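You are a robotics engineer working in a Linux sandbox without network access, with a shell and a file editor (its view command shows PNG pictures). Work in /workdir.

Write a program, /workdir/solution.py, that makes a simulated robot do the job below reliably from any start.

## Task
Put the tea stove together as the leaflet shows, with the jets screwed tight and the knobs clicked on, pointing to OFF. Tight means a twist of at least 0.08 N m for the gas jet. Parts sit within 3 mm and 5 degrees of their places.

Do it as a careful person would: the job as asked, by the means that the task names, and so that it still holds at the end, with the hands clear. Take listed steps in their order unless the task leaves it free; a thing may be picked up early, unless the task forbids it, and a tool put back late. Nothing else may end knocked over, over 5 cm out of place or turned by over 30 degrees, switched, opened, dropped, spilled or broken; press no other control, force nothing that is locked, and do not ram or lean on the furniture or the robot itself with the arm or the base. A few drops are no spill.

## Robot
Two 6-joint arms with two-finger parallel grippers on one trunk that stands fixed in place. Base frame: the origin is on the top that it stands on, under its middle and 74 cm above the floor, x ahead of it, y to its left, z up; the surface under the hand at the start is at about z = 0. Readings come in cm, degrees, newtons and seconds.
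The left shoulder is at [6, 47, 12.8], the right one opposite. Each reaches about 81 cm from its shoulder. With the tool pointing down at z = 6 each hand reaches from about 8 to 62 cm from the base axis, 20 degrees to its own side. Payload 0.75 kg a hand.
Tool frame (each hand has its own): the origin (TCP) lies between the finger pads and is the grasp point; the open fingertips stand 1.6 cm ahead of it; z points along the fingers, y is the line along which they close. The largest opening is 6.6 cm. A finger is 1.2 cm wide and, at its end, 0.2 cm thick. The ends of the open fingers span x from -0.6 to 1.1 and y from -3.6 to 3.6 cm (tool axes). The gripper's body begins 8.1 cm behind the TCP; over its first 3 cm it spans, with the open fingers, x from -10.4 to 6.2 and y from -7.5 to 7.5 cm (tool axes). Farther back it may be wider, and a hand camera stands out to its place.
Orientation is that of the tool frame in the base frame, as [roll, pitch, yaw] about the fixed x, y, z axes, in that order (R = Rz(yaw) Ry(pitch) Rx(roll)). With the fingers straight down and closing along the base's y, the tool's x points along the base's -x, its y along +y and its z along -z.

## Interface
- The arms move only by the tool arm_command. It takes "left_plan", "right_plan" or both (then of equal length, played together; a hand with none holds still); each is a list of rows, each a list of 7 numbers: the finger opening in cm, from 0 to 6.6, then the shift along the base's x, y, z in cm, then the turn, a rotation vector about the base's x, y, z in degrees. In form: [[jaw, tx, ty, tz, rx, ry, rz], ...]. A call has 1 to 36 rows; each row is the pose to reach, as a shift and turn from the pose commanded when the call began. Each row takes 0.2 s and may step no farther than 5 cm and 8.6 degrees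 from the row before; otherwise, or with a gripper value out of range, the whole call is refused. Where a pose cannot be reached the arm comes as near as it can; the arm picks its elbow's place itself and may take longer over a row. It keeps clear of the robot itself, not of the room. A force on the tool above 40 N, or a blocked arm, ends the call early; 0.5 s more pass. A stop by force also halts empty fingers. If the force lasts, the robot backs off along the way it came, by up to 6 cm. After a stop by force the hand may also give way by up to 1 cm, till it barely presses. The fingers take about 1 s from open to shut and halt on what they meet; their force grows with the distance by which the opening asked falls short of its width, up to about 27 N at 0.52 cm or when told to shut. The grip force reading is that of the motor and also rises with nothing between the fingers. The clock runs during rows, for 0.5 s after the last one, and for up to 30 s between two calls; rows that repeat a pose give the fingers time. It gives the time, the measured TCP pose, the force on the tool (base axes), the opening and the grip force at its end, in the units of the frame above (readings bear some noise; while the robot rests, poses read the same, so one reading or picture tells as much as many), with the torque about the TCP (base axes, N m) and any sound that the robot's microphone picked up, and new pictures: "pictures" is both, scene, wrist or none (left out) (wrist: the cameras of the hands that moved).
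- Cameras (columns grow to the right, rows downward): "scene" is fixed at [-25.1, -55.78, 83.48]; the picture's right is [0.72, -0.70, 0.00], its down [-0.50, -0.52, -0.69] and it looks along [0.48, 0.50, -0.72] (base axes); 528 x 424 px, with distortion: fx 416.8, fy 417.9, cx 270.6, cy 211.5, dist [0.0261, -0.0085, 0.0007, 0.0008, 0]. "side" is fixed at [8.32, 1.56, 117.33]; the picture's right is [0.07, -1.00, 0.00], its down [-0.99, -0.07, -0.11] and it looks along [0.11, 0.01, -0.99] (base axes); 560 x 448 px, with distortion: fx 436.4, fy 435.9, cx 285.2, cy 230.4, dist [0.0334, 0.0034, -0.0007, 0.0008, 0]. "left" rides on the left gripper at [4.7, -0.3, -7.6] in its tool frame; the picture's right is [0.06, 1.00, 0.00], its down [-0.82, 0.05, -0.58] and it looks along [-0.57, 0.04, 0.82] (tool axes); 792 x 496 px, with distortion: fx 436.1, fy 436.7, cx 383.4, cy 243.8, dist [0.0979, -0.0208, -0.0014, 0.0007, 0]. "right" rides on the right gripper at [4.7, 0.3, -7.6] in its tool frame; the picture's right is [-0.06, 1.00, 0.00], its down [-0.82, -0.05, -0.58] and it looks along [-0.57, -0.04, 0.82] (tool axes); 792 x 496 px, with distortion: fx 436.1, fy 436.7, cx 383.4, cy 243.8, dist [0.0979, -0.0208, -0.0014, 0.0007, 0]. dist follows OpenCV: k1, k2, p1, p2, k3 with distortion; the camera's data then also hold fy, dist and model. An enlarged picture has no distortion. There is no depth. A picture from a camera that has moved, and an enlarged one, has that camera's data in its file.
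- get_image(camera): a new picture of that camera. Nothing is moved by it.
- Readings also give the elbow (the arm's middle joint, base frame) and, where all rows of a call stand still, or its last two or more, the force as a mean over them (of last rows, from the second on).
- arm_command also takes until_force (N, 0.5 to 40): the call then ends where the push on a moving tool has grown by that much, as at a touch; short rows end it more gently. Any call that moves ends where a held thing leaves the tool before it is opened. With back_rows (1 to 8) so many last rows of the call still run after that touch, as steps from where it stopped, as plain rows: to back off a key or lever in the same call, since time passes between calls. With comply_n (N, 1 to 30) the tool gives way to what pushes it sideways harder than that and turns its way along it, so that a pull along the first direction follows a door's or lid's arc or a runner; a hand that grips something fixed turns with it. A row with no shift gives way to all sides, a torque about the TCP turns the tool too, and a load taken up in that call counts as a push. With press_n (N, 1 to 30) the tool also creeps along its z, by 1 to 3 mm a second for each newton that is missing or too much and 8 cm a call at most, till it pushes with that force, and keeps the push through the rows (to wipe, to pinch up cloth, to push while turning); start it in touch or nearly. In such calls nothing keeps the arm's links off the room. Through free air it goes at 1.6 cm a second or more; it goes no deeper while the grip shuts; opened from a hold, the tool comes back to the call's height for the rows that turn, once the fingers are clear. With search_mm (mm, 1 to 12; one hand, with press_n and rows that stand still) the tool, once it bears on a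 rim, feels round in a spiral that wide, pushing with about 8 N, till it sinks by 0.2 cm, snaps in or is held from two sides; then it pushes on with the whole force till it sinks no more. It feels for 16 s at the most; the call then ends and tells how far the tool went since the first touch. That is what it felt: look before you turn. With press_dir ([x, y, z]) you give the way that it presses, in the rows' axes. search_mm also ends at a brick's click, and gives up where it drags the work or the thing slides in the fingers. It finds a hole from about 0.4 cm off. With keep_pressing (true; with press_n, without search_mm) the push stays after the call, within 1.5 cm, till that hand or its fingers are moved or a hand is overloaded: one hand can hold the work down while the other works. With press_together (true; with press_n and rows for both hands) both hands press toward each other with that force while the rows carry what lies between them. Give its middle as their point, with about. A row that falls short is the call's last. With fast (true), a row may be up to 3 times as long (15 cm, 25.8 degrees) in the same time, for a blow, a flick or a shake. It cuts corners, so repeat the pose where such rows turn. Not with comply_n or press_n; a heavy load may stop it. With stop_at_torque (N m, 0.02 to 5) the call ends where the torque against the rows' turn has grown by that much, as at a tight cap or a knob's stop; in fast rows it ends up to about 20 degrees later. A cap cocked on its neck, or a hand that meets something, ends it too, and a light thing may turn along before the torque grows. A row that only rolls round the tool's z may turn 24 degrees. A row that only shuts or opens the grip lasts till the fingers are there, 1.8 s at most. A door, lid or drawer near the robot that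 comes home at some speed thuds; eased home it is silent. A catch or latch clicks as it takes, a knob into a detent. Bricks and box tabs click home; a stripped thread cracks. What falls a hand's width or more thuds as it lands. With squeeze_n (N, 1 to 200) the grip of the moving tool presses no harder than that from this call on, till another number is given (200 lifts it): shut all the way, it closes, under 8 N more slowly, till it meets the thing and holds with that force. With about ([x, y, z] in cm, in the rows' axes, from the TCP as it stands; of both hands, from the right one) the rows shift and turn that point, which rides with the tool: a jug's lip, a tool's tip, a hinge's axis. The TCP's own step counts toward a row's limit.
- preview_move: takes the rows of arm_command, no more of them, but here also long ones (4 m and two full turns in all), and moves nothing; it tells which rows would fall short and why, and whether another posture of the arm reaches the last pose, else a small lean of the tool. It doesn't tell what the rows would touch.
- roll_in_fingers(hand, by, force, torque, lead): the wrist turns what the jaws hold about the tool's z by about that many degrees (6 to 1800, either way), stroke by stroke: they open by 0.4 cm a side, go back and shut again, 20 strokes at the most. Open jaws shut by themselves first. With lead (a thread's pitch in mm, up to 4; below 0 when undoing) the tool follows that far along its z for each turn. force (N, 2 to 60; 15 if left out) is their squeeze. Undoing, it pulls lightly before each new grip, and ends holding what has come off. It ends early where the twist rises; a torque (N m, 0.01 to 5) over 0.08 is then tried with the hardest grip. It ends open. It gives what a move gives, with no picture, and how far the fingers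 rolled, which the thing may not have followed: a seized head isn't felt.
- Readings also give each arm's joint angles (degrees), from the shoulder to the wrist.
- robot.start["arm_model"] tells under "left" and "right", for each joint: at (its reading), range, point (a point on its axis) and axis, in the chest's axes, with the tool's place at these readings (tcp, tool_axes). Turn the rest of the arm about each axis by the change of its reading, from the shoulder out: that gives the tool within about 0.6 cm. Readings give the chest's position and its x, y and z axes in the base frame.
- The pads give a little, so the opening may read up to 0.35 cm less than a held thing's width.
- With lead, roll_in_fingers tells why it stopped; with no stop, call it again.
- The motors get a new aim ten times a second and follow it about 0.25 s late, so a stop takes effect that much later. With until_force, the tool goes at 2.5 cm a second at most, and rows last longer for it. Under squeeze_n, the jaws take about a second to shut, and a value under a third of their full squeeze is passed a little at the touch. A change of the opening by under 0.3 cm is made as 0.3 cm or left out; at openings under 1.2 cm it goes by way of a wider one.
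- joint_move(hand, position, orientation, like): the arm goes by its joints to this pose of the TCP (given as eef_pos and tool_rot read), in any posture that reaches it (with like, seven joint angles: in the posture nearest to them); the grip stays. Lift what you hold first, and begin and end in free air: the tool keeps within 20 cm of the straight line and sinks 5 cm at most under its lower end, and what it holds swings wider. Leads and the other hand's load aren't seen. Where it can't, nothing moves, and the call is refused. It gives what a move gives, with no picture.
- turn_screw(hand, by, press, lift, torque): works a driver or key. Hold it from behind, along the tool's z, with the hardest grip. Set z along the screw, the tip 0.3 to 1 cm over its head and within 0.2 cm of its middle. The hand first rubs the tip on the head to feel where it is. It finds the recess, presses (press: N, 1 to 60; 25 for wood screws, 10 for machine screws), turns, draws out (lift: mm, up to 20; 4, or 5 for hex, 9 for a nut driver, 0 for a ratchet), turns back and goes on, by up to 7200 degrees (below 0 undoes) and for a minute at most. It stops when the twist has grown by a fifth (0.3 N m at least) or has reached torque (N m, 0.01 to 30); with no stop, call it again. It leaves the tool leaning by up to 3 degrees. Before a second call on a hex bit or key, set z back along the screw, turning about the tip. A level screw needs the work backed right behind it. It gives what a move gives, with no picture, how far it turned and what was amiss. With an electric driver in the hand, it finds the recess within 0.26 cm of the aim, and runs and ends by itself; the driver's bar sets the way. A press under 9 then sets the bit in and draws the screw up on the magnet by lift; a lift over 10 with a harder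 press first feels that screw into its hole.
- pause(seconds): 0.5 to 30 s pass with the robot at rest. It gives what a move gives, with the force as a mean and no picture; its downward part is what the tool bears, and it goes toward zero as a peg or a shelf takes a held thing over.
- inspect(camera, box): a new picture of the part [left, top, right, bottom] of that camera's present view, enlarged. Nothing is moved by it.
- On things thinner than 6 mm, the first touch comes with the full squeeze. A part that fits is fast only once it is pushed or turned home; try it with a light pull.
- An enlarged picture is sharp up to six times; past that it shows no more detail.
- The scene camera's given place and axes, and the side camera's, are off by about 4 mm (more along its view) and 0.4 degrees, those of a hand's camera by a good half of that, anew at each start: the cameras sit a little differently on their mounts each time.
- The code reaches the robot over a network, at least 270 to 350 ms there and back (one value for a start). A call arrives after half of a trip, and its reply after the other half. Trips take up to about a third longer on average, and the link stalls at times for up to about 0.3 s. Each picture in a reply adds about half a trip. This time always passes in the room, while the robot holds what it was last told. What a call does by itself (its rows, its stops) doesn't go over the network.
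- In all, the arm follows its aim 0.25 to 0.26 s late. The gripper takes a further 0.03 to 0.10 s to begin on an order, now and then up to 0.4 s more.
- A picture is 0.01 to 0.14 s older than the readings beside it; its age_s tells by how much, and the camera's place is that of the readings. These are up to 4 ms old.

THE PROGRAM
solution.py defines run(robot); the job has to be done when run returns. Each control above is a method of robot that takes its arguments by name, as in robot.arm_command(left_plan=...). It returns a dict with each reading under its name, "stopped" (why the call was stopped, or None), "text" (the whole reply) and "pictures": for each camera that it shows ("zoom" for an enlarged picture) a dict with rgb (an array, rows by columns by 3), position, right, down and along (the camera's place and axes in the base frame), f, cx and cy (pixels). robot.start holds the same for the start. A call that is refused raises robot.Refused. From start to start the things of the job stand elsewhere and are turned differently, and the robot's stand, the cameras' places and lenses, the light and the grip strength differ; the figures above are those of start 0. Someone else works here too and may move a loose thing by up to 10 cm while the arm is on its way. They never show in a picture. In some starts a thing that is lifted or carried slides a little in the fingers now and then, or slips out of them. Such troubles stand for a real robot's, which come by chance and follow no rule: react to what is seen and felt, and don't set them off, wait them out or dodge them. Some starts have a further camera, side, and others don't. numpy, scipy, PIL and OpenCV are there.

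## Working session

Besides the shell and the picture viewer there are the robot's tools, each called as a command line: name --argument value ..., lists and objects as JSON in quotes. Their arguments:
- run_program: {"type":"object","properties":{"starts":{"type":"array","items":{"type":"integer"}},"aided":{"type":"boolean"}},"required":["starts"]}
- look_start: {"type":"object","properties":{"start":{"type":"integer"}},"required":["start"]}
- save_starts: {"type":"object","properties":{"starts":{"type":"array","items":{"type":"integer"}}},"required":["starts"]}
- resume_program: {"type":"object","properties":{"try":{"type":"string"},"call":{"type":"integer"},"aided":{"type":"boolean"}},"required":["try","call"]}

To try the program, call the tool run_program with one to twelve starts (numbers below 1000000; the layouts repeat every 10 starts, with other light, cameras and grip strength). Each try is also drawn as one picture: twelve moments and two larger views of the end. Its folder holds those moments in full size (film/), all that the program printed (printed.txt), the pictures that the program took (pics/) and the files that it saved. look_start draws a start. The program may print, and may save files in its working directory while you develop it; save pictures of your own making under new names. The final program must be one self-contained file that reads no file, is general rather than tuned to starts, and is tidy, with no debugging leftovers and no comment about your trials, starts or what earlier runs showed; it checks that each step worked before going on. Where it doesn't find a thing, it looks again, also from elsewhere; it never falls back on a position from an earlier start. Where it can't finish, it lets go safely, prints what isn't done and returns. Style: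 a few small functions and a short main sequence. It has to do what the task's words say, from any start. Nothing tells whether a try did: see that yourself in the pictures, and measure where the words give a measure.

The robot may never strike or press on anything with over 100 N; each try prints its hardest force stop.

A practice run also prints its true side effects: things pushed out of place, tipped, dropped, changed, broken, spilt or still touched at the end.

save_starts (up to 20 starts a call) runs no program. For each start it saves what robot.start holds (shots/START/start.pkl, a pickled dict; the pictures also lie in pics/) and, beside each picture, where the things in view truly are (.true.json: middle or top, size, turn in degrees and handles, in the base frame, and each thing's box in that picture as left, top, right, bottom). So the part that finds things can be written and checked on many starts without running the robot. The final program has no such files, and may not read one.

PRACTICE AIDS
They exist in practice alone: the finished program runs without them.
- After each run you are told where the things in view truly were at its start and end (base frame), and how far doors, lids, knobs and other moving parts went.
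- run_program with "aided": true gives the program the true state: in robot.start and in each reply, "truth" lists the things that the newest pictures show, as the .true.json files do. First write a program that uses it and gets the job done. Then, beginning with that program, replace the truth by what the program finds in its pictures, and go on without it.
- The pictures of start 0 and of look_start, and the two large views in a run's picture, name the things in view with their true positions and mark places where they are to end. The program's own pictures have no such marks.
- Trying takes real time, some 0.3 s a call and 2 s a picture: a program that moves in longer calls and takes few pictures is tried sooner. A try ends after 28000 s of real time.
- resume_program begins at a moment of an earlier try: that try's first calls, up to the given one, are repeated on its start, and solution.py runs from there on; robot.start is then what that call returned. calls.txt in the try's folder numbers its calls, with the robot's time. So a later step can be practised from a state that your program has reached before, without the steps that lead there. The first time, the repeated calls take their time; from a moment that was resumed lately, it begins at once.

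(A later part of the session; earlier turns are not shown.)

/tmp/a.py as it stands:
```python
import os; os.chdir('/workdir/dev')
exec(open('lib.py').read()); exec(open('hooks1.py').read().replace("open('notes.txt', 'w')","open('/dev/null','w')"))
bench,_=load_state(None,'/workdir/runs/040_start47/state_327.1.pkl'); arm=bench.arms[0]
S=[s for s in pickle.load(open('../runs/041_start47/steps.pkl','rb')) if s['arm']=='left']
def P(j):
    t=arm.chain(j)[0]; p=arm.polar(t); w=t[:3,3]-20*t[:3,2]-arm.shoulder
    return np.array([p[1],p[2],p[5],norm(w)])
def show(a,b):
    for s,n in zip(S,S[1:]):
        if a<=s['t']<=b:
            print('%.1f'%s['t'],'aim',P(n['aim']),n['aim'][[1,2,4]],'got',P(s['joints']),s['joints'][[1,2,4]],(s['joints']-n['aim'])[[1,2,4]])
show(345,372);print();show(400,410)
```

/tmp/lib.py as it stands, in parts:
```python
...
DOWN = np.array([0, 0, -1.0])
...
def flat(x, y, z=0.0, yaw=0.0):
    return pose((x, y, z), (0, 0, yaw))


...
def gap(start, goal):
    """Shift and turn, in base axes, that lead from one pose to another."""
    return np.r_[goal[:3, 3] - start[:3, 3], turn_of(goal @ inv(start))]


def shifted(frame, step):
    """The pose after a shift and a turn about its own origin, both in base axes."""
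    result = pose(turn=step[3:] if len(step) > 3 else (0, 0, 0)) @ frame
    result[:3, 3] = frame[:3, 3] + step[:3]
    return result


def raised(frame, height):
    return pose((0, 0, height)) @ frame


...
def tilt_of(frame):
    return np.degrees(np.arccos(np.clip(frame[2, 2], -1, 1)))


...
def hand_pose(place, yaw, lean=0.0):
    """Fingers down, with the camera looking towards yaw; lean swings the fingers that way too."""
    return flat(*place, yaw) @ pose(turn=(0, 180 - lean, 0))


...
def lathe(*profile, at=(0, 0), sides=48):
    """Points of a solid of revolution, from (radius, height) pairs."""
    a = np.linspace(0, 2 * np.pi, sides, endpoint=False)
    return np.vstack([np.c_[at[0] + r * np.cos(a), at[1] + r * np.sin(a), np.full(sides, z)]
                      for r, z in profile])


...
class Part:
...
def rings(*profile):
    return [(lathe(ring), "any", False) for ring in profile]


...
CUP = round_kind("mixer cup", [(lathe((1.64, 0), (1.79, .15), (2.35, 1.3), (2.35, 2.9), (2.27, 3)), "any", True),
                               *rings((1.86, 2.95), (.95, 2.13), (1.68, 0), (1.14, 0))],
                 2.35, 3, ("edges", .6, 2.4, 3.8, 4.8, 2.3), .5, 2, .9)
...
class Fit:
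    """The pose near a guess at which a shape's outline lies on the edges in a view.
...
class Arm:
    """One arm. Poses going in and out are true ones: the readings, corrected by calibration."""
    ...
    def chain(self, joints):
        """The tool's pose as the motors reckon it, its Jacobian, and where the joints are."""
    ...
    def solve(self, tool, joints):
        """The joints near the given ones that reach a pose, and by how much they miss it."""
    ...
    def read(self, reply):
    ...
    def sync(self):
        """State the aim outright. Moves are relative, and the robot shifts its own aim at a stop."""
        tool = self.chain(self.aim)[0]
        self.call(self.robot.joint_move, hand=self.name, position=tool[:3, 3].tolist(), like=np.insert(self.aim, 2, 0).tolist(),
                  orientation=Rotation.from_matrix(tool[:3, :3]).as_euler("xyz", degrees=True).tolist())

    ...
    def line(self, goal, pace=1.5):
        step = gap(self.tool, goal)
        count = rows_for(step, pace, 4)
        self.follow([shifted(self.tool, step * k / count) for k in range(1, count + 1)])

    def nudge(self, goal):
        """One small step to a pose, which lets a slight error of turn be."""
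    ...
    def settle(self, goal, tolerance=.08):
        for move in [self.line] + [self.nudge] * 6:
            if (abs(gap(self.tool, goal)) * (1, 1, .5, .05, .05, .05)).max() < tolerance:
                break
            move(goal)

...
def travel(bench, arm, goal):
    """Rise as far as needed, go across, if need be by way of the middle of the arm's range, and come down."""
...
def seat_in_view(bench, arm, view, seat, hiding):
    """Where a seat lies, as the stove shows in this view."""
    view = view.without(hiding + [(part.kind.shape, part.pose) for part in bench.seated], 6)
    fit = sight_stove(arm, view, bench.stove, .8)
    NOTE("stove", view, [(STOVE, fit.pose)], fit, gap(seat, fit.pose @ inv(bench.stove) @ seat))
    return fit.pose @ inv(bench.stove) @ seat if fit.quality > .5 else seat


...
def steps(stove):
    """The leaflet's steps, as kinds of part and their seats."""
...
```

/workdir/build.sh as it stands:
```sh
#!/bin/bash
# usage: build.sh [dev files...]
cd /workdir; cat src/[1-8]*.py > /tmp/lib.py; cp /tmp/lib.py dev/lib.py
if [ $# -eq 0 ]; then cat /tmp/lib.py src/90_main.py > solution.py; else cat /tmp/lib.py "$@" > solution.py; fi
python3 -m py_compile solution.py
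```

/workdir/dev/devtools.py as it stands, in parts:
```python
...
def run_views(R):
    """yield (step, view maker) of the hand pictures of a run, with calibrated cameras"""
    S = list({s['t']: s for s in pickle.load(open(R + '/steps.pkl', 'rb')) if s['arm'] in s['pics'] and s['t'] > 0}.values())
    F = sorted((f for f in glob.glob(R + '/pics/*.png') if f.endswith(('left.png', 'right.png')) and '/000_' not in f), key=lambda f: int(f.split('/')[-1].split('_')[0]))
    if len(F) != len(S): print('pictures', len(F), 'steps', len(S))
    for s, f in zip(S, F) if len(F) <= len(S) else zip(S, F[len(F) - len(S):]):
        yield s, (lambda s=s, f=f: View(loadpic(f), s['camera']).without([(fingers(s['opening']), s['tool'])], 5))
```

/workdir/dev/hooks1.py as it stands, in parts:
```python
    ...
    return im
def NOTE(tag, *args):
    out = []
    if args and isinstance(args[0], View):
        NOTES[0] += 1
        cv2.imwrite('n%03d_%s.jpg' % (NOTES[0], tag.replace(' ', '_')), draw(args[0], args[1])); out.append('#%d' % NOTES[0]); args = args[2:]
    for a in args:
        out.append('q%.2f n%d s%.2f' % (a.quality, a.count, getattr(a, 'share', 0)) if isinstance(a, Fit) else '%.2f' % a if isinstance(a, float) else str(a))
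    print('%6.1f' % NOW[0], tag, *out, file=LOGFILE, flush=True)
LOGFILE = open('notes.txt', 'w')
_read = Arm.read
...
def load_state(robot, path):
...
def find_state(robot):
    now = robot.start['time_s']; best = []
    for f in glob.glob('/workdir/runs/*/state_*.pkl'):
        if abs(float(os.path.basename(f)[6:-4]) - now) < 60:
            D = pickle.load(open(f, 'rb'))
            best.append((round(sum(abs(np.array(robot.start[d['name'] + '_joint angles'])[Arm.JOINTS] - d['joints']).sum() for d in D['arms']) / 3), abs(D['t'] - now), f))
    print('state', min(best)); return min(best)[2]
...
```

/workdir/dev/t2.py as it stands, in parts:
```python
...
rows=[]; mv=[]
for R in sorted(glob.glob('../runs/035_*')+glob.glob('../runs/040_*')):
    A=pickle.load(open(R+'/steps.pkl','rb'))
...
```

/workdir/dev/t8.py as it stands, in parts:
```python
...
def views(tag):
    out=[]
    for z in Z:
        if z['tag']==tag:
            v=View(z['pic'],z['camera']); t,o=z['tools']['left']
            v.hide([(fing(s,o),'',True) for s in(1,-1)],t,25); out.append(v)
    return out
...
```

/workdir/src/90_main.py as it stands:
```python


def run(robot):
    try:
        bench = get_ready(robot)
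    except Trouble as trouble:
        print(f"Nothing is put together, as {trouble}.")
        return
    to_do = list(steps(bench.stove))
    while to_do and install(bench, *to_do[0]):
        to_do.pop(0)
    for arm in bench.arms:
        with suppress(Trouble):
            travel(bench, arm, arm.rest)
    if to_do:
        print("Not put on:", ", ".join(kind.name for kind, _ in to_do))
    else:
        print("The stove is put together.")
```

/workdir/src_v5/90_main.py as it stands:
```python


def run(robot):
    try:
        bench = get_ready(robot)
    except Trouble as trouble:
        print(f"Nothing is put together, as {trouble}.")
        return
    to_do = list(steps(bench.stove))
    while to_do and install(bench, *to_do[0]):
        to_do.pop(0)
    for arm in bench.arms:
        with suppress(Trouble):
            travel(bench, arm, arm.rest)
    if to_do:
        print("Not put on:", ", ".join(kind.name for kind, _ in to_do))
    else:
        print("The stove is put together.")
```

```bash
cd /workdir && cat > dev/exp.py <<'E'

def nudge3(self, goal):
    joints, play, weights = self.joints, self.play(self.joints), np.array([30, 30, 30, 1, 1, 1])
    jacobian = weights[:, None] * self.chain(joints)[1]
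    turn = np.linalg.solve(jacobian.T @ jacobian + LAM ** 2 * np.eye(6), jacobian.T @ (weights * gap(self.tool, goal)))
    lead = np.clip(self.lead + 4 * turn, -play, play)
    self.aim = self.aim + turn + lead - self.lead
    self.sync()
    turned = self.joints - joints
    lead += turn - turned
    self.lead = np.clip(np.where((abs(turned) > .1) & (turned * lead > 0), np.sign(turned), lead), -play, play)
nudge1 = Arm.nudge
def run(robot):
    global LAM, REST
    bench, _ = load_state(robot, find_state(robot)); arm = bench.arms[0]
    rng = np.random.default_rng(0)
    for reach, lean in ((56.4, 0), (56.4, 2.5), (45, 0)):
        base = hand_pose((*(arm.shoulder[:2] + reach * flat(0, 0, 0, -58)[:2, 0]), 8.1), -58, lean)
        arm.jaw = 1.5
        for name, LAM, REST in (('old', 0, 0), ('.5', .5, 0), ('1', 1., 0), ('2', 2., 0)):
            if name == 'old' and (reach, lean) != (56.4, 2.5): continue
            Arm.nudge = nudge1 if name == 'old' else nudge3
            for rep in range(3):
                goal = shifted(base, np.r_[rng.normal(0, .15, 2), .6])
                arm.line(raised(shifted(base, np.r_[-1, 1.6, 0]), 4)) if rep else travel(bench, arm, raised(shifted(base, np.r_[-1, 1.6, 0]), 4))
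                n0 = len(STEPLOG)
                arm.settle(raised(goal, 1.65)); n1 = len(STEPLOG); e0 = gap(arm.tool, raised(goal, 1.65))
                for _ in range(12):
                    left = gap(arm.tool, goal)[:3] @ DOWN
                    step = min(np.clip(left / 3, .15, .4), left)
                    if step < .05: break
                    arm.nudge(shifted(goal, DOWN * (step - left)))
                T = np.array([gap(s['tool'], goal) for s in STEPLOG[n1:]] or [np.zeros(6)])
                NOTE('T', reach, lean, name, 'settle n%d' % (n1 - n0), '%.2f %.2f' % (norm(e0[:2]), e0[2]), 'lat', ' '.join('%.0f' % (100 * norm(t[:2])) for t in T), '| z', ' '.join('%.2f' % -t[2] for t in T), '| tilt %.1f' % norm(T[-1, 3:5]))
    pickle.dump(STEPLOG, open('steps.pkl', 'wb'))
E
./build.sh dev/hooks1.py dev/exp.py
```

```text
(no output)
```

resume_program --try "040_start47" --call 145

```text
start 47: the program ran to its end; ended at 745 s after 351 calls; force stops 0; side effects: none; picture: runs/042_start47/film.png
truly, at the start (base frame, cm): pan support middle [47.6, 25.6, 3.3], turned -11.0 degrees; mixer cup middle [26.2, 26.4, 1.5], turned -167.0 degrees; large flame crown middle [21.1, -57.0, 1.0], turned 108.0 degrees; large burner cap middle [32.3, 44.9, 0.9], turned 23.0 degrees; pan support middle [50.8, -39.6, 3.3], turned 56.0 degrees; mixer cup middle [13.7, -29.7, 1.5], turned 126.0 degrees; small flame crown middle [23.3, 34.8, 1.0], turned 72.0 degrees; small burner cap middle [34.3, -40.3, 0.9], turned 27.0 degrees; spill pan middle [20.4, -8.0, 1.3], turned -77.0 degrees; gas jet middle [25.6, 13.2, 0.8], turned -162.0 degrees; gas knob middle [22.8, 6.9, 1.3], turned -43.0 degrees; gas jet middle [16.2, 1.8, 0.8], turned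 134.0 degrees; gas knob middle [23.1, -30.8, 1.3], turned 93.0 degrees
truly, at the end (base frame, cm): pan support middle [47.6, 25.6, 3.3], turned -11.0 degrees; mixer cup middle [26.2, 26.4, 1.5], turned -167.0 degrees; large flame crown middle [21.1, -57.0, 1.0], turned 108.0 degrees; large burner cap middle [32.3, 44.9, 0.9], turned 23.0 degrees; pan support middle [50.8, -39.6, 3.3], turned 56.0 degrees; mixer cup middle [13.7, -29.7, 1.5], turned 126.0 degrees; small flame crown middle [23.3, 34.8, 1.0], turned 72.0 degrees; small burner cap middle [34.3, -40.3, 0.9], turned 27.0 degrees; spill pan middle [20.4, -8.0, 1.3], turned -77.0 degrees; gas jet middle [25.6, 13.2, 0.8], turned -162.0 degrees; gas knob middle [22.8, 6.9, 1.3], turned -43.0 degrees; gas jet middle [16.2, 1.8, 0.8], turned 134.0 degrees; gas knob middle [23.1, -30.8, 1.3], turned 93.0 degrees; leaflet middle [66.4, -6.5, 13.3], turned -83.0 degrees
state (0, 0.0, '/workdir/runs/040_start47/state_327.1.pkl')
```

```bash
cd /workdir && grep " T " runs/042_start47/notes.txt | cut -c1-200
```

```text
 350.7 T 56.40 0 .5 settle n1 0.07 0.13 lat 19 24 12 10 | z 1.26 0.63 0.40 0.02 | tilt 1.5
 364.7 T 56.40 0 .5 settle n7 0.15 0.22 lat 8 8 9 24 | z 1.80 1.15 0.07 -0.68 | tilt 2.4
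 377.8 T 56.40 0 .5 settle n7 0.16 0.47 lat 20 15 7 | z 0.85 0.15 -0.51 | tilt 1.0
 391.6 T 56.40 0 1 settle n7 0.04 0.10 lat 3 9 | z 0.38 -0.43 | tilt 1.9
 396.6 T 56.40 0 1 settle n1 0.07 -0.09 lat 32 16 | z 1.71 -0.30 | tilt 2.1
 412.7 T 56.40 0 1 settle n7 0.09 -0.52 lat 13 10 6 10 7 12 | z 1.95 1.66 1.13 0.23 0.12 -0.38 | tilt 1.7
 430.3 T 56.40 0 2 settle n6 0.04 -0.15 lat 6 3 4 13 14 3 | z 1.89 2.01 1.38 1.35 0.65 -0.12 | tilt 1.1
 436.3 T 56.40 0 2 settle n1 0.04 -0.03 lat 8 14 11 | z 1.11 0.45 -0.16 | tilt 1.0
 449.5 T 56.40 0 2 settle n7 0.13 -1.11 lat 10 5 15 | z 2.34 1.61 -0.07 | tilt 1.7
 462.4 T 56.40 2.50 old settle n2 0.05 0.09 lat 9 6 3 15 7 14 | z 1.10 0.77 0.51 0.52 0.24 -0.00 | tilt 0.4
 473.8 T 56.40 2.50 old settle n4 0.10 -0.04 lat 5 9 7 8 14 | z 1.37 0.62 0.61 0.20 -0.22 | tilt 0.6
 485.5 T 56.40 2.50 old settle n5 0.06 -0.03 lat 1 17 5 26 | z 1.07 0.65 0.14 -0.02 | tilt 0.3
 498.4 T 56.40 2.50 .5 settle n2 0.09 -0.02 lat 12 4 8 7 6 6 | z 1.49 1.09 0.61 0.44 0.29 -0.03 | tilt 0.8
 510.8 T 56.40 2.50 .5 settle n6 0.05 -0.03 lat 10 13 9 12 | z 1.20 0.43 0.34 -0.06 | tilt 1.1
 521.4 T 56.40 2.50 .5 settle n2 0.08 -0.06 lat 7 4 3 8 13 12 | z 1.23 0.82 0.33 0.32 0.05 -0.13 | tilt 0.4
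 534.2 T 56.40 2.50 1 settle n3 0.08 0.12 lat 8 5 4 1 7 | z 1.08 0.89 0.50 0.18 -0.33 | tilt 1.4
 553.3 T 56.40 2.50 1 settle n7 0.02 -0.06 lat 8 8 13 10 12 2 6 8 6 | z 1.60 1.30 1.13 0.52 0.47 0.30 0.28 0.19 -0.16 | tilt 1.0
 561.8 T 56.40 2.50 1 settle n3 0.05 -0.01 lat 3 13 21 | z 0.52 0.15 -0.16 | tilt 1.8
 575.7 T 56.40 2.50 2 settle n3 0.05 -0.11 lat 3 5 9 4 1 1 | z 0.83 0.80 0.58 0.10 0.10 0.03 | tilt 1.5
 593.2 T 56.40 2.50 2 settle n7 0.09 -0.17 lat 3 5 2 1 4 4 8 | z 1.63 1.15 0.89 0.55 0.38 0.17 0.01 | tilt 0.9
 604.8 T 56.40 2.50 2 settle n2 0.03 0.01 lat 22 5 8 6 9 5 3 | z 1.49 0.95 0.71 0.46 0.34 0.09 -0.08 | tilt 1.5
 624.1 T 45 0 .5 settle n5 0.02 -0.01 lat 5 9 11 4 7 6 2 | z 1.34 0.89 0.51 0.38 0.22 0.06 -0.02 | tilt 0.2
 638.0 T 45 0 .5 settle n4 0.08 -0.04 lat 2 8 3 3 4 7 5 | z 1.38 1.00 0.67 0.49 0.24 0.06 -0.04 | tilt 0.1
 653.9 T 45 0 .5 settle n7 0.17 0.14 lat 1 3 2 3 6 7 | z 1.16 0.87 0.58 0.39 0.16 -0.02 | tilt 0.6
 673.4 T 45 0 1 settle n7 0.08 -0.09 lat 4 9 6 8 3 2 1 | z 1.45 0.97 0.65 0.46 0.25 0.12 0.03 | tilt 0.5
 685.2 T 45 0 1 settle n3 0.04 0.04 lat 2 4 0 4 7 7 | z 1.10 0.77 0.53 0.31 0.12 -0.03 | tilt 0.7
 701.3 T 45 0 1 settle n7 0.11 -0.02 lat 3 8 7 13 12 12 | z 1.24 0.68 0.38 0.15 0.13 -0.04 | tilt 0.3
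 717.1 T 45 0 2 settle n4 0.08 -0.01 lat 10 15 7 2 4 12 11 | z 1.42 0.97 0.60 0.32 0.14 0.13 0.02 | tilt 0.9
 730.8 T 45 0 2 settle n6 0.06 0.01 lat 11 8 7 5 9 | z 1.21 0.78 0.42 0.08 -0.08 | tilt 0.9
 744.8 T 45 0 2 settle n7 0.10 0.26 lat 13 2 18 15 | z 0.92 0.45 0.45 0.04 | tilt 0.9
```

```bash
cd /workdir && sed -i 's/041_start47/042_start47/; s/^show(345.*/show(378,413);print();show(464,486)/' /tmp/a.py && python3 /tmp/a.py
```

```text
379.3 aim [55.16 13.82  0.55 59.21] [45.88 35.72 99.03] got [55.12 11.66  2.8  59.19] [48.   35.95 98.94] [ 2.12  0.23 -0.09]
380.4 aim [55.16 13.82  0.55 59.21] [45.88 35.72 99.03] got [55.06 11.68  3.   59.2 ] [48.05 35.81 99.22] [2.18 0.09 0.19]
381.5 aim [55.14 14.18 -0.02 59.14] [45.15 36.36 98.54] got [55.06 11.98  2.4  59.1 ] [47.27 36.69 98.52] [ 2.12  0.32 -0.01]
382.8 aim [57.31 11.36  0.65 60.47] [ 57.28  18.58 104.86] got [56.92 10.29  2.9  60.52] [ 59.21  16.9  106.85] [ 1.93 -1.68  1.99]
383.8 aim [57.07 14.15 -1.45 60.47] [ 54.52  18.5  105.6 ] got [57.15  9.21  2.9  60.43] [ 58.96  19.5  104.51] [ 4.45  1.   -1.09]
384.9 aim [57.09 12.52  0.06 60.43] [ 55.58  19.65 104.9 ] got [56.95 11.51  1.2  60.35] [ 55.66  21.48 104.13] [ 0.08  1.83 -0.77]
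386.0 aim [57.05 10.75  1.78 60.4 ] [ 57.07  20.21 104.57] got [57.01 12.05  0.7  60.41] [ 55.84  20.06 104.88] [-1.23 -0.14  0.3 ]
387.1 aim [57.35 11.56  0.2  60.42] [ 56.4   19.92 103.95] got [56.8  10.04  2.8  60.29] [ 56.57  22.61 103.7 ] [ 0.17  2.69 -0.25]
388.2 aim [57.07 11.57  0.97 60.41] [ 56.31  20.08 104.64] got [57.13 10.29  2.1  60.45] [ 58.15  18.96 105.05] [ 1.85 -1.12  0.41]
389.4 aim [57.1   9.58  2.61 60.39] [ 58.07  20.54 104.07] got [56.94 10.21  2.6  60.41] [ 57.68  20.09 104.91] [-0.39 -0.46  0.85]
390.5 aim [57.01  8.92  3.35 60.37] [ 58.52  20.95 103.94] got [56.97  9.05  3.5  60.41] [ 58.88  20.   104.69] [ 0.36 -0.95  0.74]
391.6 aim [57.01  8.92  3.35 60.37] [ 58.52  20.95 103.94] got [56.9   8.26  4.3  60.41] [ 59.62  20.12 104.64] [ 1.09 -0.83  0.69]
393.1 aim [55.07 12.9   1.24 59.03] [45.99 37.29 98.04] got [54.7  10.37  4.4  58.9 ] [48.06 38.37 98.04] [2.07 1.08 0.01]
394.4 aim [57.56 11.19  0.39 60.57] [ 59.62  14.26 106.61] got [57.02 10.39  2.3  60.45] [ 58.    19.08 105.3 ] [-1.62  4.82 -1.31]
395.5 aim [57.09 10.06  2.72 60.56] [ 60.54  14.7  107.58] got [57.42 10.36  1.5  60.55] [ 60.    15.15 106.43] [-0.54  0.45 -1.15]
396.6 aim [57.09 10.06  2.72 60.56] [ 60.54  14.7  107.58] got [56.93  8.39  4.5  60.54] [ 61.73  15.68 107.2 ] [ 1.19  0.98 -0.39]
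398.1 aim [55.32 13.66  0.32 59.24] [46.17 35.48 98.75] got [55.37 11.56  2.3  59.22] [48.27 35.62 98.49] [ 2.1   0.14 -0.26]
399.4 aim [57.22 10.88  1.19 60.42] [ 57.09  19.88 104.31] got [56.78 10.64  2.2  60.25] [ 55.59  23.34 103.35] [-1.5   3.46 -0.96]
400.4 aim [56.84 10.57  2.53 60.4 ] [ 57.26  20.21 105.15] got [57.18 10.49  1.8  60.47] [ 58.14  18.59 105.15] [ 0.89 -1.61 -0.01]
401.5 aim [57.13 11.22  1.13 60.42] [ 56.78  19.85 104.59] got [56.74  9.68  3.5  60.37] [ 57.79  20.94 104.87] [1.   1.09 0.28]
402.7 aim [56.94 11.67  1.29 60.42] [ 56.37  19.78 105.23] got [57.    9.89  2.8  60.46] [ 58.65  18.8  105.45] [ 2.28 -0.97  0.22]
403.8 aim [56.94 12.24  0.75 60.43] [ 55.87  19.61 105.35] got [56.9   9.74  3.1  60.42] [ 58.23  19.93 105.03] [ 2.36  0.32 -0.31]
404.9 aim [57.13 13.02 -0.48 60.45] [ 55.45  18.91 105.25] got [56.81  9.78  3.4  60.44] [ 58.51  19.31 105.67] [3.06 0.41 0.43]
406.0 aim [56.9  11.38  1.75 60.44] [ 56.93  19.25 105.65] got [57.02 10.82  2.   60.47] [ 57.94  18.35 105.78] [ 1.01 -0.9   0.13]
407.1 aim [57.01 10.98  1.79 60.44] [ 57.32  19.27 105.29] got [56.83 10.62  2.8  60.5 ] [ 58.53  17.6  106.76] [ 1.21 -1.67  1.47]
408.2 aim [57.18 10.48  1.7  60.43] [ 57.69  19.5  104.59] got [56.84 10.33  2.9  60.46] [ 58.25  18.73 106.02] [ 0.56 -0.77  1.43]
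409.4 aim [57.03  9.68  2.71 60.39] [ 57.97  20.54 104.29] got [56.97  9.8   2.9  60.43] [ 58.42  19.44 105.14] [ 0.45 -1.1   0.85]
410.5 aim [57.19  9.43  2.42 60.38] [ 58.09  20.78 103.63] got [56.84  8.9   3.8  60.35] [ 58.34  21.37 104.16] [0.25 0.59 0.53]
411.6 aim [56.94  8.93  3.42 60.34] [ 58.11  21.75 103.64] got [56.98  8.79  3.4  60.32] [ 58.15  21.96 103.38] [ 0.04  0.21 -0.26]
412.7 aim [56.94  8.93  3.42 60.34] [ 58.11  21.75 103.64] got [56.84  8.3   4.1  60.29] [ 58.31  22.6  103.26] [ 0.2   0.85 -0.38]

465.1 aim [56.98 11.26 -1.27 59.48] [49.83 33.21 95.76] got [56.7  10.42 -0.2  59.31] [49.85 34.78 95.24] [ 0.03  1.57 -0.52]
466.1 aim [57.17 11.11 -1.63 59.49] [50.05 33.1  95.29] got [56.92 10.22 -0.2  59.47] [50.82 33.32 95.73] [0.77 0.22 0.44]
467.3 aim [57.03 12.81 -3.3  59.35] [47.63 34.44 94.69] got [56.89 10.34 -0.6  59.34] [50.06 34.53 94.86] [2.43 0.09 0.17]
468.4 aim [57.   12.71 -3.56 59.19] [46.98 35.86 93.67] got [56.86 10.29 -0.6  59.3 ] [49.89 34.95 94.62] [ 2.92 -0.91  0.95]
469.4 aim [56.9  12.3  -3.56 58.97] [46.36 37.8  92.34] got [56.71  9.97 -0.6  59.06] [49.1  37.06 93.3 ] [ 2.74 -0.74  0.96]
470.6 aim [56.95 11.63 -3.29 58.89] [46.71 38.44 91.64] got [56.67  9.22 -0.6  58.8 ] [48.76 39.15 91.55] [ 2.05  0.71 -0.08]
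471.6 aim [57.12 10.26 -2.47 58.91] [48.17 38.28 91.14] got [56.82  9.2  -1.   58.81] [48.82 39.07 91.17] [0.64 0.79 0.03]
472.7 aim [56.88  9.89 -1.98 58.74] [47.83 39.63 90.64] got [56.76  8.8  -0.9  58.67] [48.66 40.15 90.36] [ 0.83  0.52 -0.28]
473.8 aim [56.82  9.57 -1.87 58.62] [47.68 40.54 89.99] got [56.63  8.38 -0.6  58.54] [48.56 41.13 89.77] [ 0.88  0.59 -0.22]
475.3 aim [54.92 13.92 -1.77 58.27] [41.82 43.01 93.48] got [54.88 11.75  0.4  58.2 ] [43.81 43.51 93.16] [ 1.99  0.5  -0.32]
476.6 aim [57.14 11.3  -1.43 59.59] [50.39 32.08 96.18] got [56.83 10.54 -0.4  59.41] [50.2  33.89 95.59] [-0.19  1.81 -0.59]
477.7 aim [57.05 10.78 -1.15 59.44] [50.14 33.55 95.23] got [56.8   9.99 -0.1  59.32] [50.31 34.74 94.93] [ 0.17  1.18 -0.3 ]
478.8 aim [57.2  11.48 -1.63 59.64] [50.51 31.5  96.44] got [56.92 10.54 -0.3  59.53] [50.83 32.69 96.26] [ 0.32  1.19 -0.18]
479.9 aim [57.16 12.87 -3.3  59.5 ] [48.33 33.01 95.44] got [57.02 10.64 -0.6  59.55] [50.85 32.47 96.16] [ 2.52 -0.54  0.72]
481.1 aim [57.   12.47 -3.29 59.21] [47.3  35.72 93.76] got [56.79 10.28 -0.6  59.23] [49.57 35.58 94.32] [ 2.28 -0.14  0.55]
482.1 aim [57.06 11.75 -2.96 59.14] [47.71 36.33 93.07] got [56.85  9.67 -0.8  59.04] [49.32 37.23 92.72] [ 1.62  0.9  -0.35]
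483.3 aim [56.93 10.95 -2.48 58.93] [47.57 38.11 91.91] got [56.67  9.26 -0.4  58.88] [49.05 38.52 92.1 ] [1.48 0.4  0.19]
484.4 aim [57.16  9.51 -1.29 59.13] [49.9  36.44 92.44] got [56.79  8.75 -0.2  58.92] [49.75 38.16 91.95] [-0.15  1.73 -0.5 ]
485.5 aim [57.33  9.37 -1.64 59.13] [50.07 36.4  91.96] got [57.1   8.59 -0.3  59.14] [50.89 36.31 92.57] [ 0.82 -0.09  0.61]
```

```bash
cd /workdir && cat > /tmp/b.py <<'E'
import pickle,numpy as np,glob,re
np.set_printoptions(precision=1,suppress=True,linewidth=220)
for d in sorted(glob.glob('runs/035_*')+glob.glob('runs/040_*'),key=lambda d:d[-1]):
    S=pickle.load(open(d+'/steps.pkl','rb')); L=open(d+'/notes.txt').read().split('\n')
    cur=None
    for l in L:
        w=l.split()
        if len(w)<2: continue
        if w[1]=='STATE' and int(w[2])>=1 or w[1]=='TROUBLE':
            if cur and cur['t']:
                t=cur['t']; s=min([s for s in S if s['arm']==cur['arm']],key=lambda s:abs(s['t']-t))
                tilt=np.degrees(np.arccos(-s['tool'][2,2]))
                print(d[5:],cur['arm'][0],'elbow %.0f tilt %.1f'%(s['joints'][2],tilt),'strokes',' '.join(cur['st']),'|',cur['retry'])
            cur=None
            if w[1]=='TROUBLE' or int(w[2])>=2: break
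        if w[1]=='STATE': cur=dict(t=0,st=[],retry=[],arm=None)
        if cur is None: continue
        if w[1]=='plan': cur['arm']=w[4]
        if w[1]=='stroke': cur['t']=cur['t'] or float(w[0]); cur['st'].append('%.0f%s'%(float(w[2]),'!' if w[3]=='True' else ''))
        if w[1]=='RETRY': cur['retry'].append(' '.join(w[3:])[:28])
E
python3 /tmp/b.py
```

```text
035_start30 l elbow 75 tilt 1.1 strokes 163 309 310 307! | []
035_start30 r elbow 75 tilt 0.4 strokes 148 310 309 309 26! | []
040_start40 l elbow 75 tilt 1.2 strokes 162 309 310 304! | []
040_start40 r elbow 76 tilt 0.4 strokes 151 310 309 308 44! | []
035_start31 l elbow 75 tilt 1.9 strokes 156 310 309 307 15! | ['gas jet is not where it was']
035_start31 r elbow 48 tilt 0.9 strokes 163 309 309 309 16! | []
040_start41 l elbow 77 tilt 0.7 strokes 155 309 310 307! | []
040_start41 r elbow 53 tilt 3.3 strokes 149 310 310 289! | []
035_start32 l elbow 39 tilt 1.1 strokes 132 310 310 309 23! | []
040_start42 l elbow 43 tilt 0.3 strokes 209 310 309 259! | ['gas jet slid in the fingers']
040_start42 r elbow 74 tilt 0.9 strokes 160 309 309 295! | []
035_start33 l elbow 39 tilt 1.7 strokes 146 310 309 309 67 41! | []
035_start33 r elbow 78 tilt 1.6 strokes 147 310 310 310 31! | []
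040_start43 l elbow 42 tilt 0.7 strokes 162 309 310 309 80 8! | []
040_start43 r elbow 76 tilt 0.7 strokes 148 310 310 307! | []
035_start34 l elbow 76 tilt 0.4 strokes 145 309 310 309 27! | ['gas jet is not where it was']
035_start34 r elbow 75 tilt 0.2 strokes 147 309 309 309! | []
040_start44 l elbow 74 tilt 1.8 strokes 160 309 310 309 24! | []
040_start44 r elbow 76 tilt 0.7 strokes 147 310 310 309 15! | []
035_start35 r elbow 43 tilt 5.6 strokes 164 310 309 267! | []
035_start35 r elbow 84 tilt 0.5 strokes 164 309 309 304! | []
040_start45 r elbow 28 tilt 1.1 strokes 240 309 309 262! | ['gas jet slid in the fingers']
040_start45 r elbow 85 tilt 0.6 strokes 163 309 309 306! | []
035_start36 l elbow 97 tilt 0.9 strokes 152 310 310 309 58! | []
035_start36 l elbow 53 tilt 0.4 strokes 162 310 309 307! | []
040_start46 l elbow 97 tilt 1.2 strokes 152 309 309 309 40! | []
035_start37 l elbow 35 tilt 1.2 strokes 160 310 310 307 14! | []
035_start37 r elbow 73 tilt 1.3 strokes 158 310 310 306 8! | []
040_start47 l elbow 33 tilt 0.3 strokes 176 310 0 310 0 0 0 0 0 0 0 0 85 310 310 309 75! | ['gas jet came off its stud', 'gas jet slid in the fingers']
035_start38 l elbow 78 tilt 0.6 strokes 157 309 310 309 27! | []
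035_start38 r elbow 44 tilt 0.7 strokes 151 309 309 309 12! | ['gas jet is not where it was']
040_start48 l elbow 75 tilt 2.4 strokes 156 310 310 308 6! | []
040_start48 r elbow 45 tilt 1.1 strokes 226 309 309 241! | ['gas jet slid in the fingers']
035_start39 l elbow 34 tilt 1.5 strokes 154 309 310 309 20! | []
035_start39 r elbow 77 tilt 0.8 strokes 156 310 310 309 29! | []
040_start49 l elbow 38 tilt 0.3 strokes 156 312 308 309 282! | []
040_start49 r elbow 77 tilt 0.4 strokes 156 309 310 309 12! | []
```

```bash
cd /workdir && cat dev/devtools.py | head -40; grep -h "left the tool" runs/0[34]*/notes.txt | wc -l; for r in 040_start41 040_start42; do grep -n "check\|STATE [2-4]" runs/$r/notes.txt | head -12 | cut -c1-140; done
```

```text
import pickle, json, glob, sys, os
def loadpic(path):
    path = path[:-4] if path.endswith('.png') else path
    c = {k: (np.array(v) if isinstance(v, list) else v) for k, v in json.load(open(path + '.json')).items()}
    c['rgb'] = cv2.imread(path + '.png')[:, :, ::-1].copy()
    return c
def draw(view, items, sc=1, mask=True, crop=None):
    im = cv2.resize(np.clip(view.rgb[:, :, ::-1], 0, 255).astype(np.uint8), None, fx=sc, fy=sc, interpolation=cv2.INTER_CUBIC).copy()
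    if mask:
        for c in cv2.findContours(view.hidden, cv2.RETR_LIST, cv2.CHAIN_APPROX_SIMPLE)[0]:
            cv2.polylines(im, [(c * sc).astype(np.int32)], True, (255, 200, 0), 1)
    for shape, frame in items:
        rim, px, n, con, _ = view.edge_points(shape, frame)
        if not len(rim): continue
        e, w = view.nearest_edges(px, n, con, 2)
        for p, ee, ww in zip(px, e, w):
            q = ((p + .5) * sc - .5) * 16
            cv2.circle(im, (int(q[0]), int(q[1])), 18, (0, 255, 0) if ww > .4 and norm(ee - p) < 1.5 else (255, 0, 255), -1, cv2.LINE_AA, 4)
    return im
np.set_printoptions(precision=2, suppress=True, linewidth=200)
def rectify(view, frame, ax, ay, xs, ys, cell, grid=1):
    X, Y = np.meshgrid(np.arange(xs[0], xs[1], cell), np.arange(ys[0], ys[1], cell * np.sign(ys[1] - ys[0])))
    P = np.zeros(X.shape + (3,)); P[..., ax] = X; P[..., ay] = Y
    im = np.clip(view.sample(view.pixels(moved(frame, P)))[:, :, ::-1], 0, 255).astype(np.uint8).copy()
    o = im.copy()
    for x in np.arange(np.ceil(xs[0] / grid) * grid, xs[1], grid):
        u = int(round((x - xs[0]) / cell)); cv2.line(o, (u, 0), (u, 9999), (0, 255, 255), 1); cv2.putText(im, '%g' % x, (u, 12), 0, .4, (255, 255, 0)); cv2.putText(o, '%g' % x, (u, 12), 0, .4, (255, 255, 0))
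    for y in np.arange(np.ceil(min(ys) / grid) * grid, max(ys), grid):
        u = int(round(abs(y - ys[0]) / cell)); cv2.line(o, (0, u), (9999, u), (0, 255, 255), 1); cv2.putText(im, '%g' % y, (0, u), 0, .4, (255, 255, 0)); cv2.putText(o, '%g' % y, (0, u), 0, .4, (255, 255, 0))
    return cv2.addWeighted(im, .7, o, .3, 0)
def scatter(x, y, c, title, size=(300, 230), ylim=None):
    im = np.full((size[1], size[0], 3), 255, np.uint8)
    if len(x) < 2: return im
    (x0, x1), (y0, y1) = np.percentile(x, (0.5, 99.5)), ylim or np.percentile(y, (0.5, 99.5))
    U = lambda v: int(10 + (v - x0) / (x1 - x0 + 1e-9) * (size[0] - 20)); V = lambda v: int(size[1] - 16 - (v - y0) / (y1 - y0 + 1e-9) * (size[1] - 36))
    cv2.line(im, (U(0), 0), (U(0), 999), (200, 200, 200)); cv2.line(im, (0, V(0)), (999, V(0)), (200, 200, 200))
    col = cv2.applyColorMap(((c - c.min()) / (np.ptp(c) + 1e-9) * 255).astype(np.uint8)[:, None], cv2.COLORMAP_JET)[:, 0]
    for a, b, k in zip(x, y, col): cv2.circle(im, (U(a), V(b)), 2, tuple(map(int, k)), -1)
    cv2.putText(im, title, (3, 12), 0, .42, 0); cv2.putText(im, 'x %.2f..%.2f y %.2f..%.2f' % (x0, x1, y0, y1), (3, size[1] - 3), 0, .4, 0); cv2.rectangle(im, (0, 0), size, 0)
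    return im
64
106: 878.7 STATE 2
126: 992.3 check #54 q0.94 n131 s1.00 [  0.06  -0.     0.05   0.27  -0.04 -16.37]
127: 992.3 STATE 3
140:1062.0 check #62 q0.57 n117 s1.00 [-0.23 -0.33  0.11 -3.48  4.31 33.04]
142:1067.3 check #64 q0.56 n96 s1.00 [-0.1  -0.05  0.08  4.61 -4.39 29.16]
129: 960.4 STATE 2
156:1093.0 check #76 q0.68 n134 s1.00 [-0.23 -0.29  0.42  1.3  -5.27 74.27]
158:1098.1 check #78 q0.62 n101 s1.00 [-0.02  0.06 -0.09  3.73 -6.8  76.98]
190:1274.8 check #99 q0.89 n137 s1.00 [ -0.01  -0.04   0.06   2.18   0.13 148.62]
191:1274.8 STATE 3
```

```bash
cd /workdir && sed -n 40,80p dev/devtools.py; grep -h "left the tool" runs/0[34]*/notes.txt | cut -c1-120 | sed 's/^ *[0-9.]* //' | cut -c1-60| sort | uniq -c | sort -rn | head -5; grep -l "left the tool" runs/0[34]*/notes.txt | tr '\n' ' '; cat > /tmp/c.py <<'E'
import cv2,numpy as np
ims=[]
for f in ['040_start41/n054_check','040_start41/n062_check','040_start41/n064_check','040_start42/n076_check','040_start42/n078_check','040_start42/n099_check']:
    im=cv2.imread('runs/'+f+'.jpg'); ims.append(cv2.resize(im[40:260,270:500],None,fx=2,fy=2,interpolation=cv2.INTER_CUBIC))
cv2.imwrite('/tmp/m.png',np.vstack([np.hstack(ims[:3]),np.hstack(ims[3:])]))
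E
python3 /tmp/c.py
```

```text
    return im
def run_views(R):
    """yield (step, view maker) of the hand pictures of a run, with calibrated cameras"""
    S = list({s['t']: s for s in pickle.load(open(R + '/steps.pkl', 'rb')) if s['arm'] in s['pics'] and s['t'] > 0}.values())
    F = sorted((f for f in glob.glob(R + '/pics/*.png') if f.endswith(('left.png', 'right.png')) and '/000_' not in f), key=lambda f: int(f.split('/')[-1].split('_')[0]))
    if len(F) != len(S): print('pictures', len(F), 'steps', len(S))
    for s, f in zip(S, F) if len(F) <= len(S) else zip(S, F[len(F) - len(S):]):
        yield s, (lambda s=s, f=f: View(loadpic(f), s['camera']).without([(fingers(s['opening']), s['tool'])], 5))
      5 reply stopped in row 7 (right hand): the held thing left the
      4 reply stopped in row 6 (right hand): the held thing left the
      4 reply stopped in row 5 (right hand): the held thing left the
      4 RETRY the right arm stopped: stopped in row 5 (right hand): 
      3 reply stopped in row 6 (left hand): the held thing left the 
runs/030_start20/notes.txt runs/030_start21/notes.txt runs/030_start22/notes.txt runs/030_start23/notes.txt runs/030_start24/notes.txt runs/030_start25/notes.txt runs/030_start26/notes.txt runs/030_start28/notes.txt runs/030_start29/notes.txt runs/034_start20/notes.txt runs/034_start21/notes.txt runs/034_start22/notes.txt runs/034_start23/notes.txt runs/034_start24/notes.txt runs/034_start25/notes.txt runs/034_start26/notes.txt runs/034_start28/notes.txt runs/034_start29/notes.txt runs/035_start31/notes.txt runs/035_start33/notes.txt runs/035_start34/notes.txt runs/036_start34/notes.txt runs/038_start37/notes.txt runs/039_start37/notes.txt runs/040_start43/notes.txt runs/040_start44/notes.txt runs/040_start47/notes.txt 
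```

View /tmp/m.png

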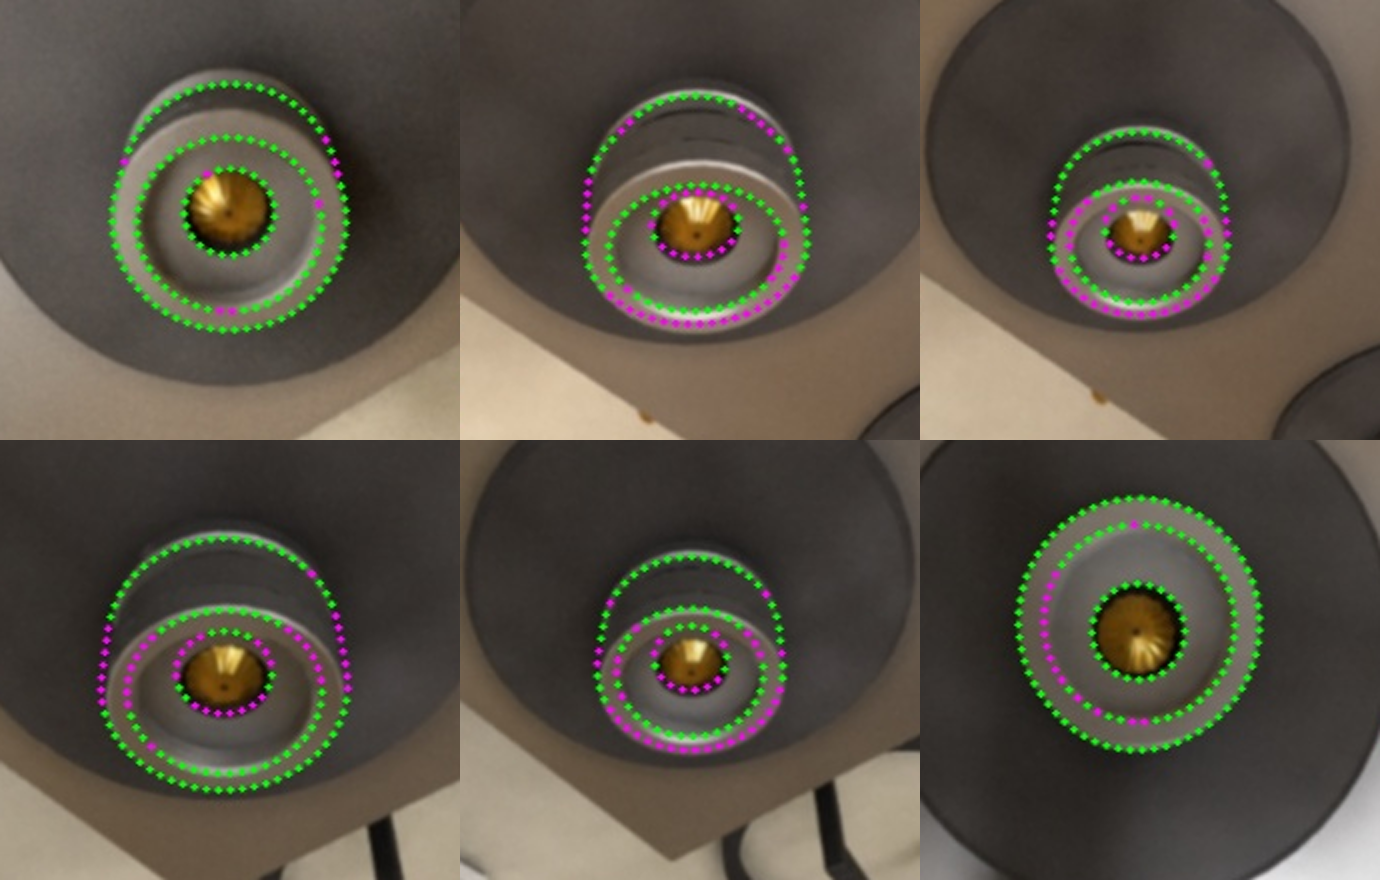

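```bash
cd /workdir/dev && cat > k1.py <<'E'
exec(open('lib.py').read()); exec(open('hooks1.py').read().replace("open('notes.txt', 'w')","open('/dev/null','w')").replace('def NOTE(','def NOTE0(')); exec(open('devtools.py').read())
def NOTE(*a): pass
import re
from multiprocessing import Pool
base=[(lathe((1.64, 0), (1.79, .15), (2.35, 1.3), (2.35, 2.9), (2.27, 3)), "any", True)]
MODELS={'old':CUP.shape,
 'rim':base+rings((2.3,2.98),(1.86, 2.95), (.95, 2.13), (1.68, 0), (1.14, 0))}
def job(R):
    out=[]; views={round(s['t'],1):(s,mk) for s,mk in run_views(R)}
    states=sorted((float(f.split('_')[-1][:-4]),f) for f in glob.glob(R+'/state_*.pkl'))
    for l in open(R+'/notes.txt'):
        w=l.split()
        if w[1]!='check': continue
        t=float(w[0]); f=[f for tt,f in states if tt<t][-1]; bench,k=load_state(None,f)
        if k not in (2,3) or t not in views: continue
        kind,seat=list(steps(bench.stove))[k]; s,mk=views[t]; view=mk()
        arm=[a for a in bench.arms if a.name==s['arm']][0]; arm.tool=s['tool']
        seen=seat_in_view(bench,arm,view,seat,[(kind.shape,seat)])
        row=R[8:]+' '+w[2]+' was '+w[3]+' '+l[l.index('['):].strip()[:34].ljust(34)
        for name,shape in MODELS.items():
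            for reaches in ((14,9,5,3,2),(5,3,2,2)):
                fit=Fit(view,shape,seen,(.4,.4,.3,4,4,6),reaches,flat(*Part(kind,seen).middle)); off=inv(seen)@fit.pose
                row+=' | q%.2f d%.2f t%.1f'%(fit.quality,abs(off[:3,3]).max(),tilt_of(off))
        out.append(row)
    return out
with Pool(4) as p:
    for o in p.map(job,sorted(glob.glob('../runs/035_*')+glob.glob('../runs/040_*'))): print('\n'.join(o))
E
nproc; python3 k1.py 2>&1 | grep -v pictures
```

```text
2
035_start30 #42 was q0.95 [ 0.04  0.04  0.04  0.25 -0.02 30. | q0.95 d0.05 t0.4 | q0.94 d0.05 t0.3 | q0.89 d0.06 t0.1 | q0.86 d0.06 t0.3
035_start30 #50 was q0.95 [ 0.04 -0.04  0.03 -0.06 -0.31 14. | q0.95 d0.05 t0.4 | q0.95 d0.05 t0.4 | q0.92 d0.08 t2.4 | q0.85 d0.06 t0.4
035_start31 #47 was q0.95 [ 0.05  0.05  0.05 -0.01  0.09 -2. | q0.94 d0.05 t0.1 | q0.94 d0.05 t0.1 | q0.95 d0.10 t2.0 | q0.97 d0.08 t1.3
035_start31 #55 was q0.83 [-0.03  0.02  0.   -0.09 -0.11 45. | q0.82 d0.03 t0.1 | q0.83 d0.03 t0.0 | q0.82 d0.05 t2.2 | q0.85 d0.04 t0.3

035_start33 #46 was q0.87 [  0.    -0.02   0.04   0.21   1.0 | q0.87 d0.06 t0.4 | q0.88 d0.06 t0.4 | q0.89 d0.12 t0.8 | q0.88 d0.12 t0.8
035_start33 #58 was q0.92 [-0.06 -0.    0.05 -0.11 -0.52 11. | q0.93 d0.06 t0.5 | q0.94 d0.06 t0.6 | q0.90 d0.09 t2.8 | q0.85 d0.07 t0.4
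035_start34 #42 was q0.96 [ 0.09  0.03  0.03  0.09  0.22 14. | q0.96 d0.09 t0.3 | q0.96 d0.09 t0.3 | q0.95 d0.11 t1.4 | q0.95 d0.12 t1.5
035_start35 #46 was q0.90 [-0.03 -0.    0.   -0.52 -0.39 -0. | q0.90 d0.02 t0.7 | q0.90 d0.03 t0.6 | q0.89 d0.05 t0.6 | q0.89 d0.05 t0.6
035_start35 #54 was q0.96 [ 0.02 -0.    0.04 -0.18 -0.35 42. | q0.94 d0.04 t0.7 | q0.94 d0.04 t0.6 | q0.91 d0.08 t2.7 | q0.88 d0.07 t0.7
035_start36 #42 was q0.97 [ 0.07 -0.08 -0.01 -1.08  0.19 18. | q0.97 d0.08 t1.2 | q0.97 d0.03 t0.8 | q0.98 d0.07 t0.9 | q0.97 d0.08 t0.5
035_start36 #50 was q0.87 [  0.03  -0.02   0.02   0.27  -0.4 | q0.88 d0.03 t0.4 | q0.88 d0.03 t0.4 | q0.83 d0.06 t2.3 | q0.88 d0.04 t0.3
035_start37 #46 was q0.94 [ 0.03  0.03  0.05  0.18  0.4  15. | q0.94 d0.04 t0.3 | q0.94 d0.04 t0.3 | q0.96 d0.11 t0.7 | q0.96 d0.11 t0.7
035_start37 #58 was q0.96 [  0.03   0.02   0.04  -0.55  -0.0 | q0.96 d0.04 t0.4 | q0.97 d0.04 t0.4 | q0.94 d0.08 t2.4 | q0.94 d0.08 t2.4
035_start38 #44 was q0.92 [ -0.04  -0.02   0.03   0.18   0.0 | q0.92 d0.03 t0.3 | q0.92 d0.03 t0.3 | q0.92 d0.05 t2.0 | q0.84 d0.04 t0.2
035_start38 #52 was q0.87 [ -0.     0.02   0.04  -0.29   0.1 | q0.60 d0.46 t7.5 | q0.88 d0.04 t0.3 | q0.81 d0.06 t1.8 | q0.81 d0.06 t1.8
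035_start39 #42 was q0.94 [  0.01  -0.     0.04   0.23   0.4 | q0.94 d0.03 t0.5 | q0.94 d0.03 t0.5 | q0.92 d0.09 t0.1 | q0.92 d0.09 t0.1
035_start39 #50 was q0.96 [  -0.02   -0.02    0.03    0.35   | q0.95 d0.04 t0.5 | q0.95 d0.04 t0.5 | q0.88 d0.06 t0.9 | q0.88 d0.06 t0.5
040_start40 #54 was q0.91 [ 0.06 -0.03  0.05 -0.14 -0.07 44. | q0.92 d0.06 t0.1 | q0.92 d0.06 t0.1 | q0.92 d0.07 t1.6 | q0.93 d0.07 t1.7
040_start40 #62 was q0.96 [-0.02  0.01  0.02 -0.11 -0.36  1. | q0.95 d0.02 t0.4 | q0.95 d0.02 t0.4 | q0.93 d0.05 t2.2 | q0.86 d0.04 t0.4
040_start41 #54 was q0.94 [  0.06  -0.     0.05   0.27  -0.0 | q0.93 d0.05 t0.3 | q0.93 d0.05 t0.3 | q0.88 d0.07 t0.2 | q0.93 d0.08 t1.1
040_start41 #62 was q0.57 [-0.23 -0.33  0.11 -3.48  4.31 33. | q0.56 d0.35 t5.6 | q0.90 d0.04 t0.4 | q0.84 d0.05 t1.9 | q0.83 d0.05 t1.9
040_start41 #64 was q0.56 [-0.1  -0.05  0.08  4.61 -4.39 29. | q0.62 d0.20 t2.7 | q0.89 d0.05 t0.4 | q0.54 d0.27 t2.3 | q0.89 d0.07 t2.3
040_start42 #76 was q0.68 [-0.23 -0.29  0.42  1.3  -5.27 74. | q0.89 d0.05 t0.3 | q0.89 d0.04 t0.3 | q0.80 d0.04 t2.4 | q0.91 d0.04 t0.4
040_start42 #78 was q0.62 [-0.02  0.06 -0.09  3.73 -6.8  76. | q0.63 d0.10 t7.2 | q0.84 d0.02 t0.3 | q0.82 d0.11 t2.0 | q0.86 d0.04 t0.5
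040_start42 #99 was q0.89 [ -0.01  -0.04   0.06   2.18   0.1 | q0.88 d0.06 t1.5 | q0.88 d0.07 t1.5 | q0.88 d0.13 t1.5 | q0.87 d0.12 t1.5
040_start43 #50 was q0.92 [ -0.01  -0.02   0.08   0.16   2.0 | q0.92 d0.07 t2.0 | q0.92 d0.07 t1.7 | q0.90 d0.12 t1.8 | q0.90 d0.13 t2.0
040_start43 #80 was q0.91 [-0.   -0.02  0.07 -0.29 -0.53 12. | q0.91 d0.07 t0.6 | q0.91 d0.07 t0.6 | q0.87 d0.11 t3.0 | q0.86 d0.09 t0.4
040_start44 #50 was q0.94 [ 0.01 -0.04  0.03  0.15 -0.09 16. | q0.95 d0.04 t0.2 | q0.95 d0.05 t0.2 | q0.95 d0.09 t1.9 | q0.94 d0.09 t1.8
040_start44 #58 was q0.87 [-0.02 -0.08  0.04 -0.3  -0.43 42. | q0.87 d0.09 t0.7 | q0.87 d0.09 t0.6 | q0.86 d0.08 t2.8 | q0.80 d0.10 t0.8
040_start45 #58 was q0.93 [ -0.01  -0.01  -0.03  -0.05  -0.8 | q0.93 d0.03 t0.8 | q0.92 d0.03 t0.8 | q0.86 d0.03 t0.5 | q0.88 d0.03 t0.6
040_start45 #66 was q0.95 [ 0.03  0.01  0.03 -0.13 -0.48 44. | q0.95 d0.03 t0.5 | q0.95 d0.04 t0.5 | q0.91 d0.07 t2.6 | q0.86 d0.05 t0.6


040_start48 #70 was q0.92 [  0.01   0.06   0.05   0.42  -0.0 | q0.93 d0.06 t0.4 | q0.92 d0.06 t0.4 | q0.92 d0.08 t1.9 | q0.84 d0.07 t0.3
040_start48 #78 was q0.96 [ -0.02   0.1    0.06   0.51   1.1 | q0.97 d0.10 t1.2 | q0.96 d0.09 t1.1 | q0.93 d0.12 t0.9 | q0.93 d0.13 t1.4
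040_start49 #56 was q0.97 [  0.02  -0.04   0.06  -0.28  -0.0 | q0.96 d0.06 t0.3 | q0.96 d0.06 t0.3 | q0.90 d0.07 t0.2 | q0.90 d0.07 t0.2
040_start49 #64 was q0.96 [  -0.03   -0.06    0.04    0.3    | q0.97 d0.06 t0.5 | q0.96 d0.05 t0.4 | q0.93 d0.07 t2.4 | q0.88 d0.07 t0.5
```

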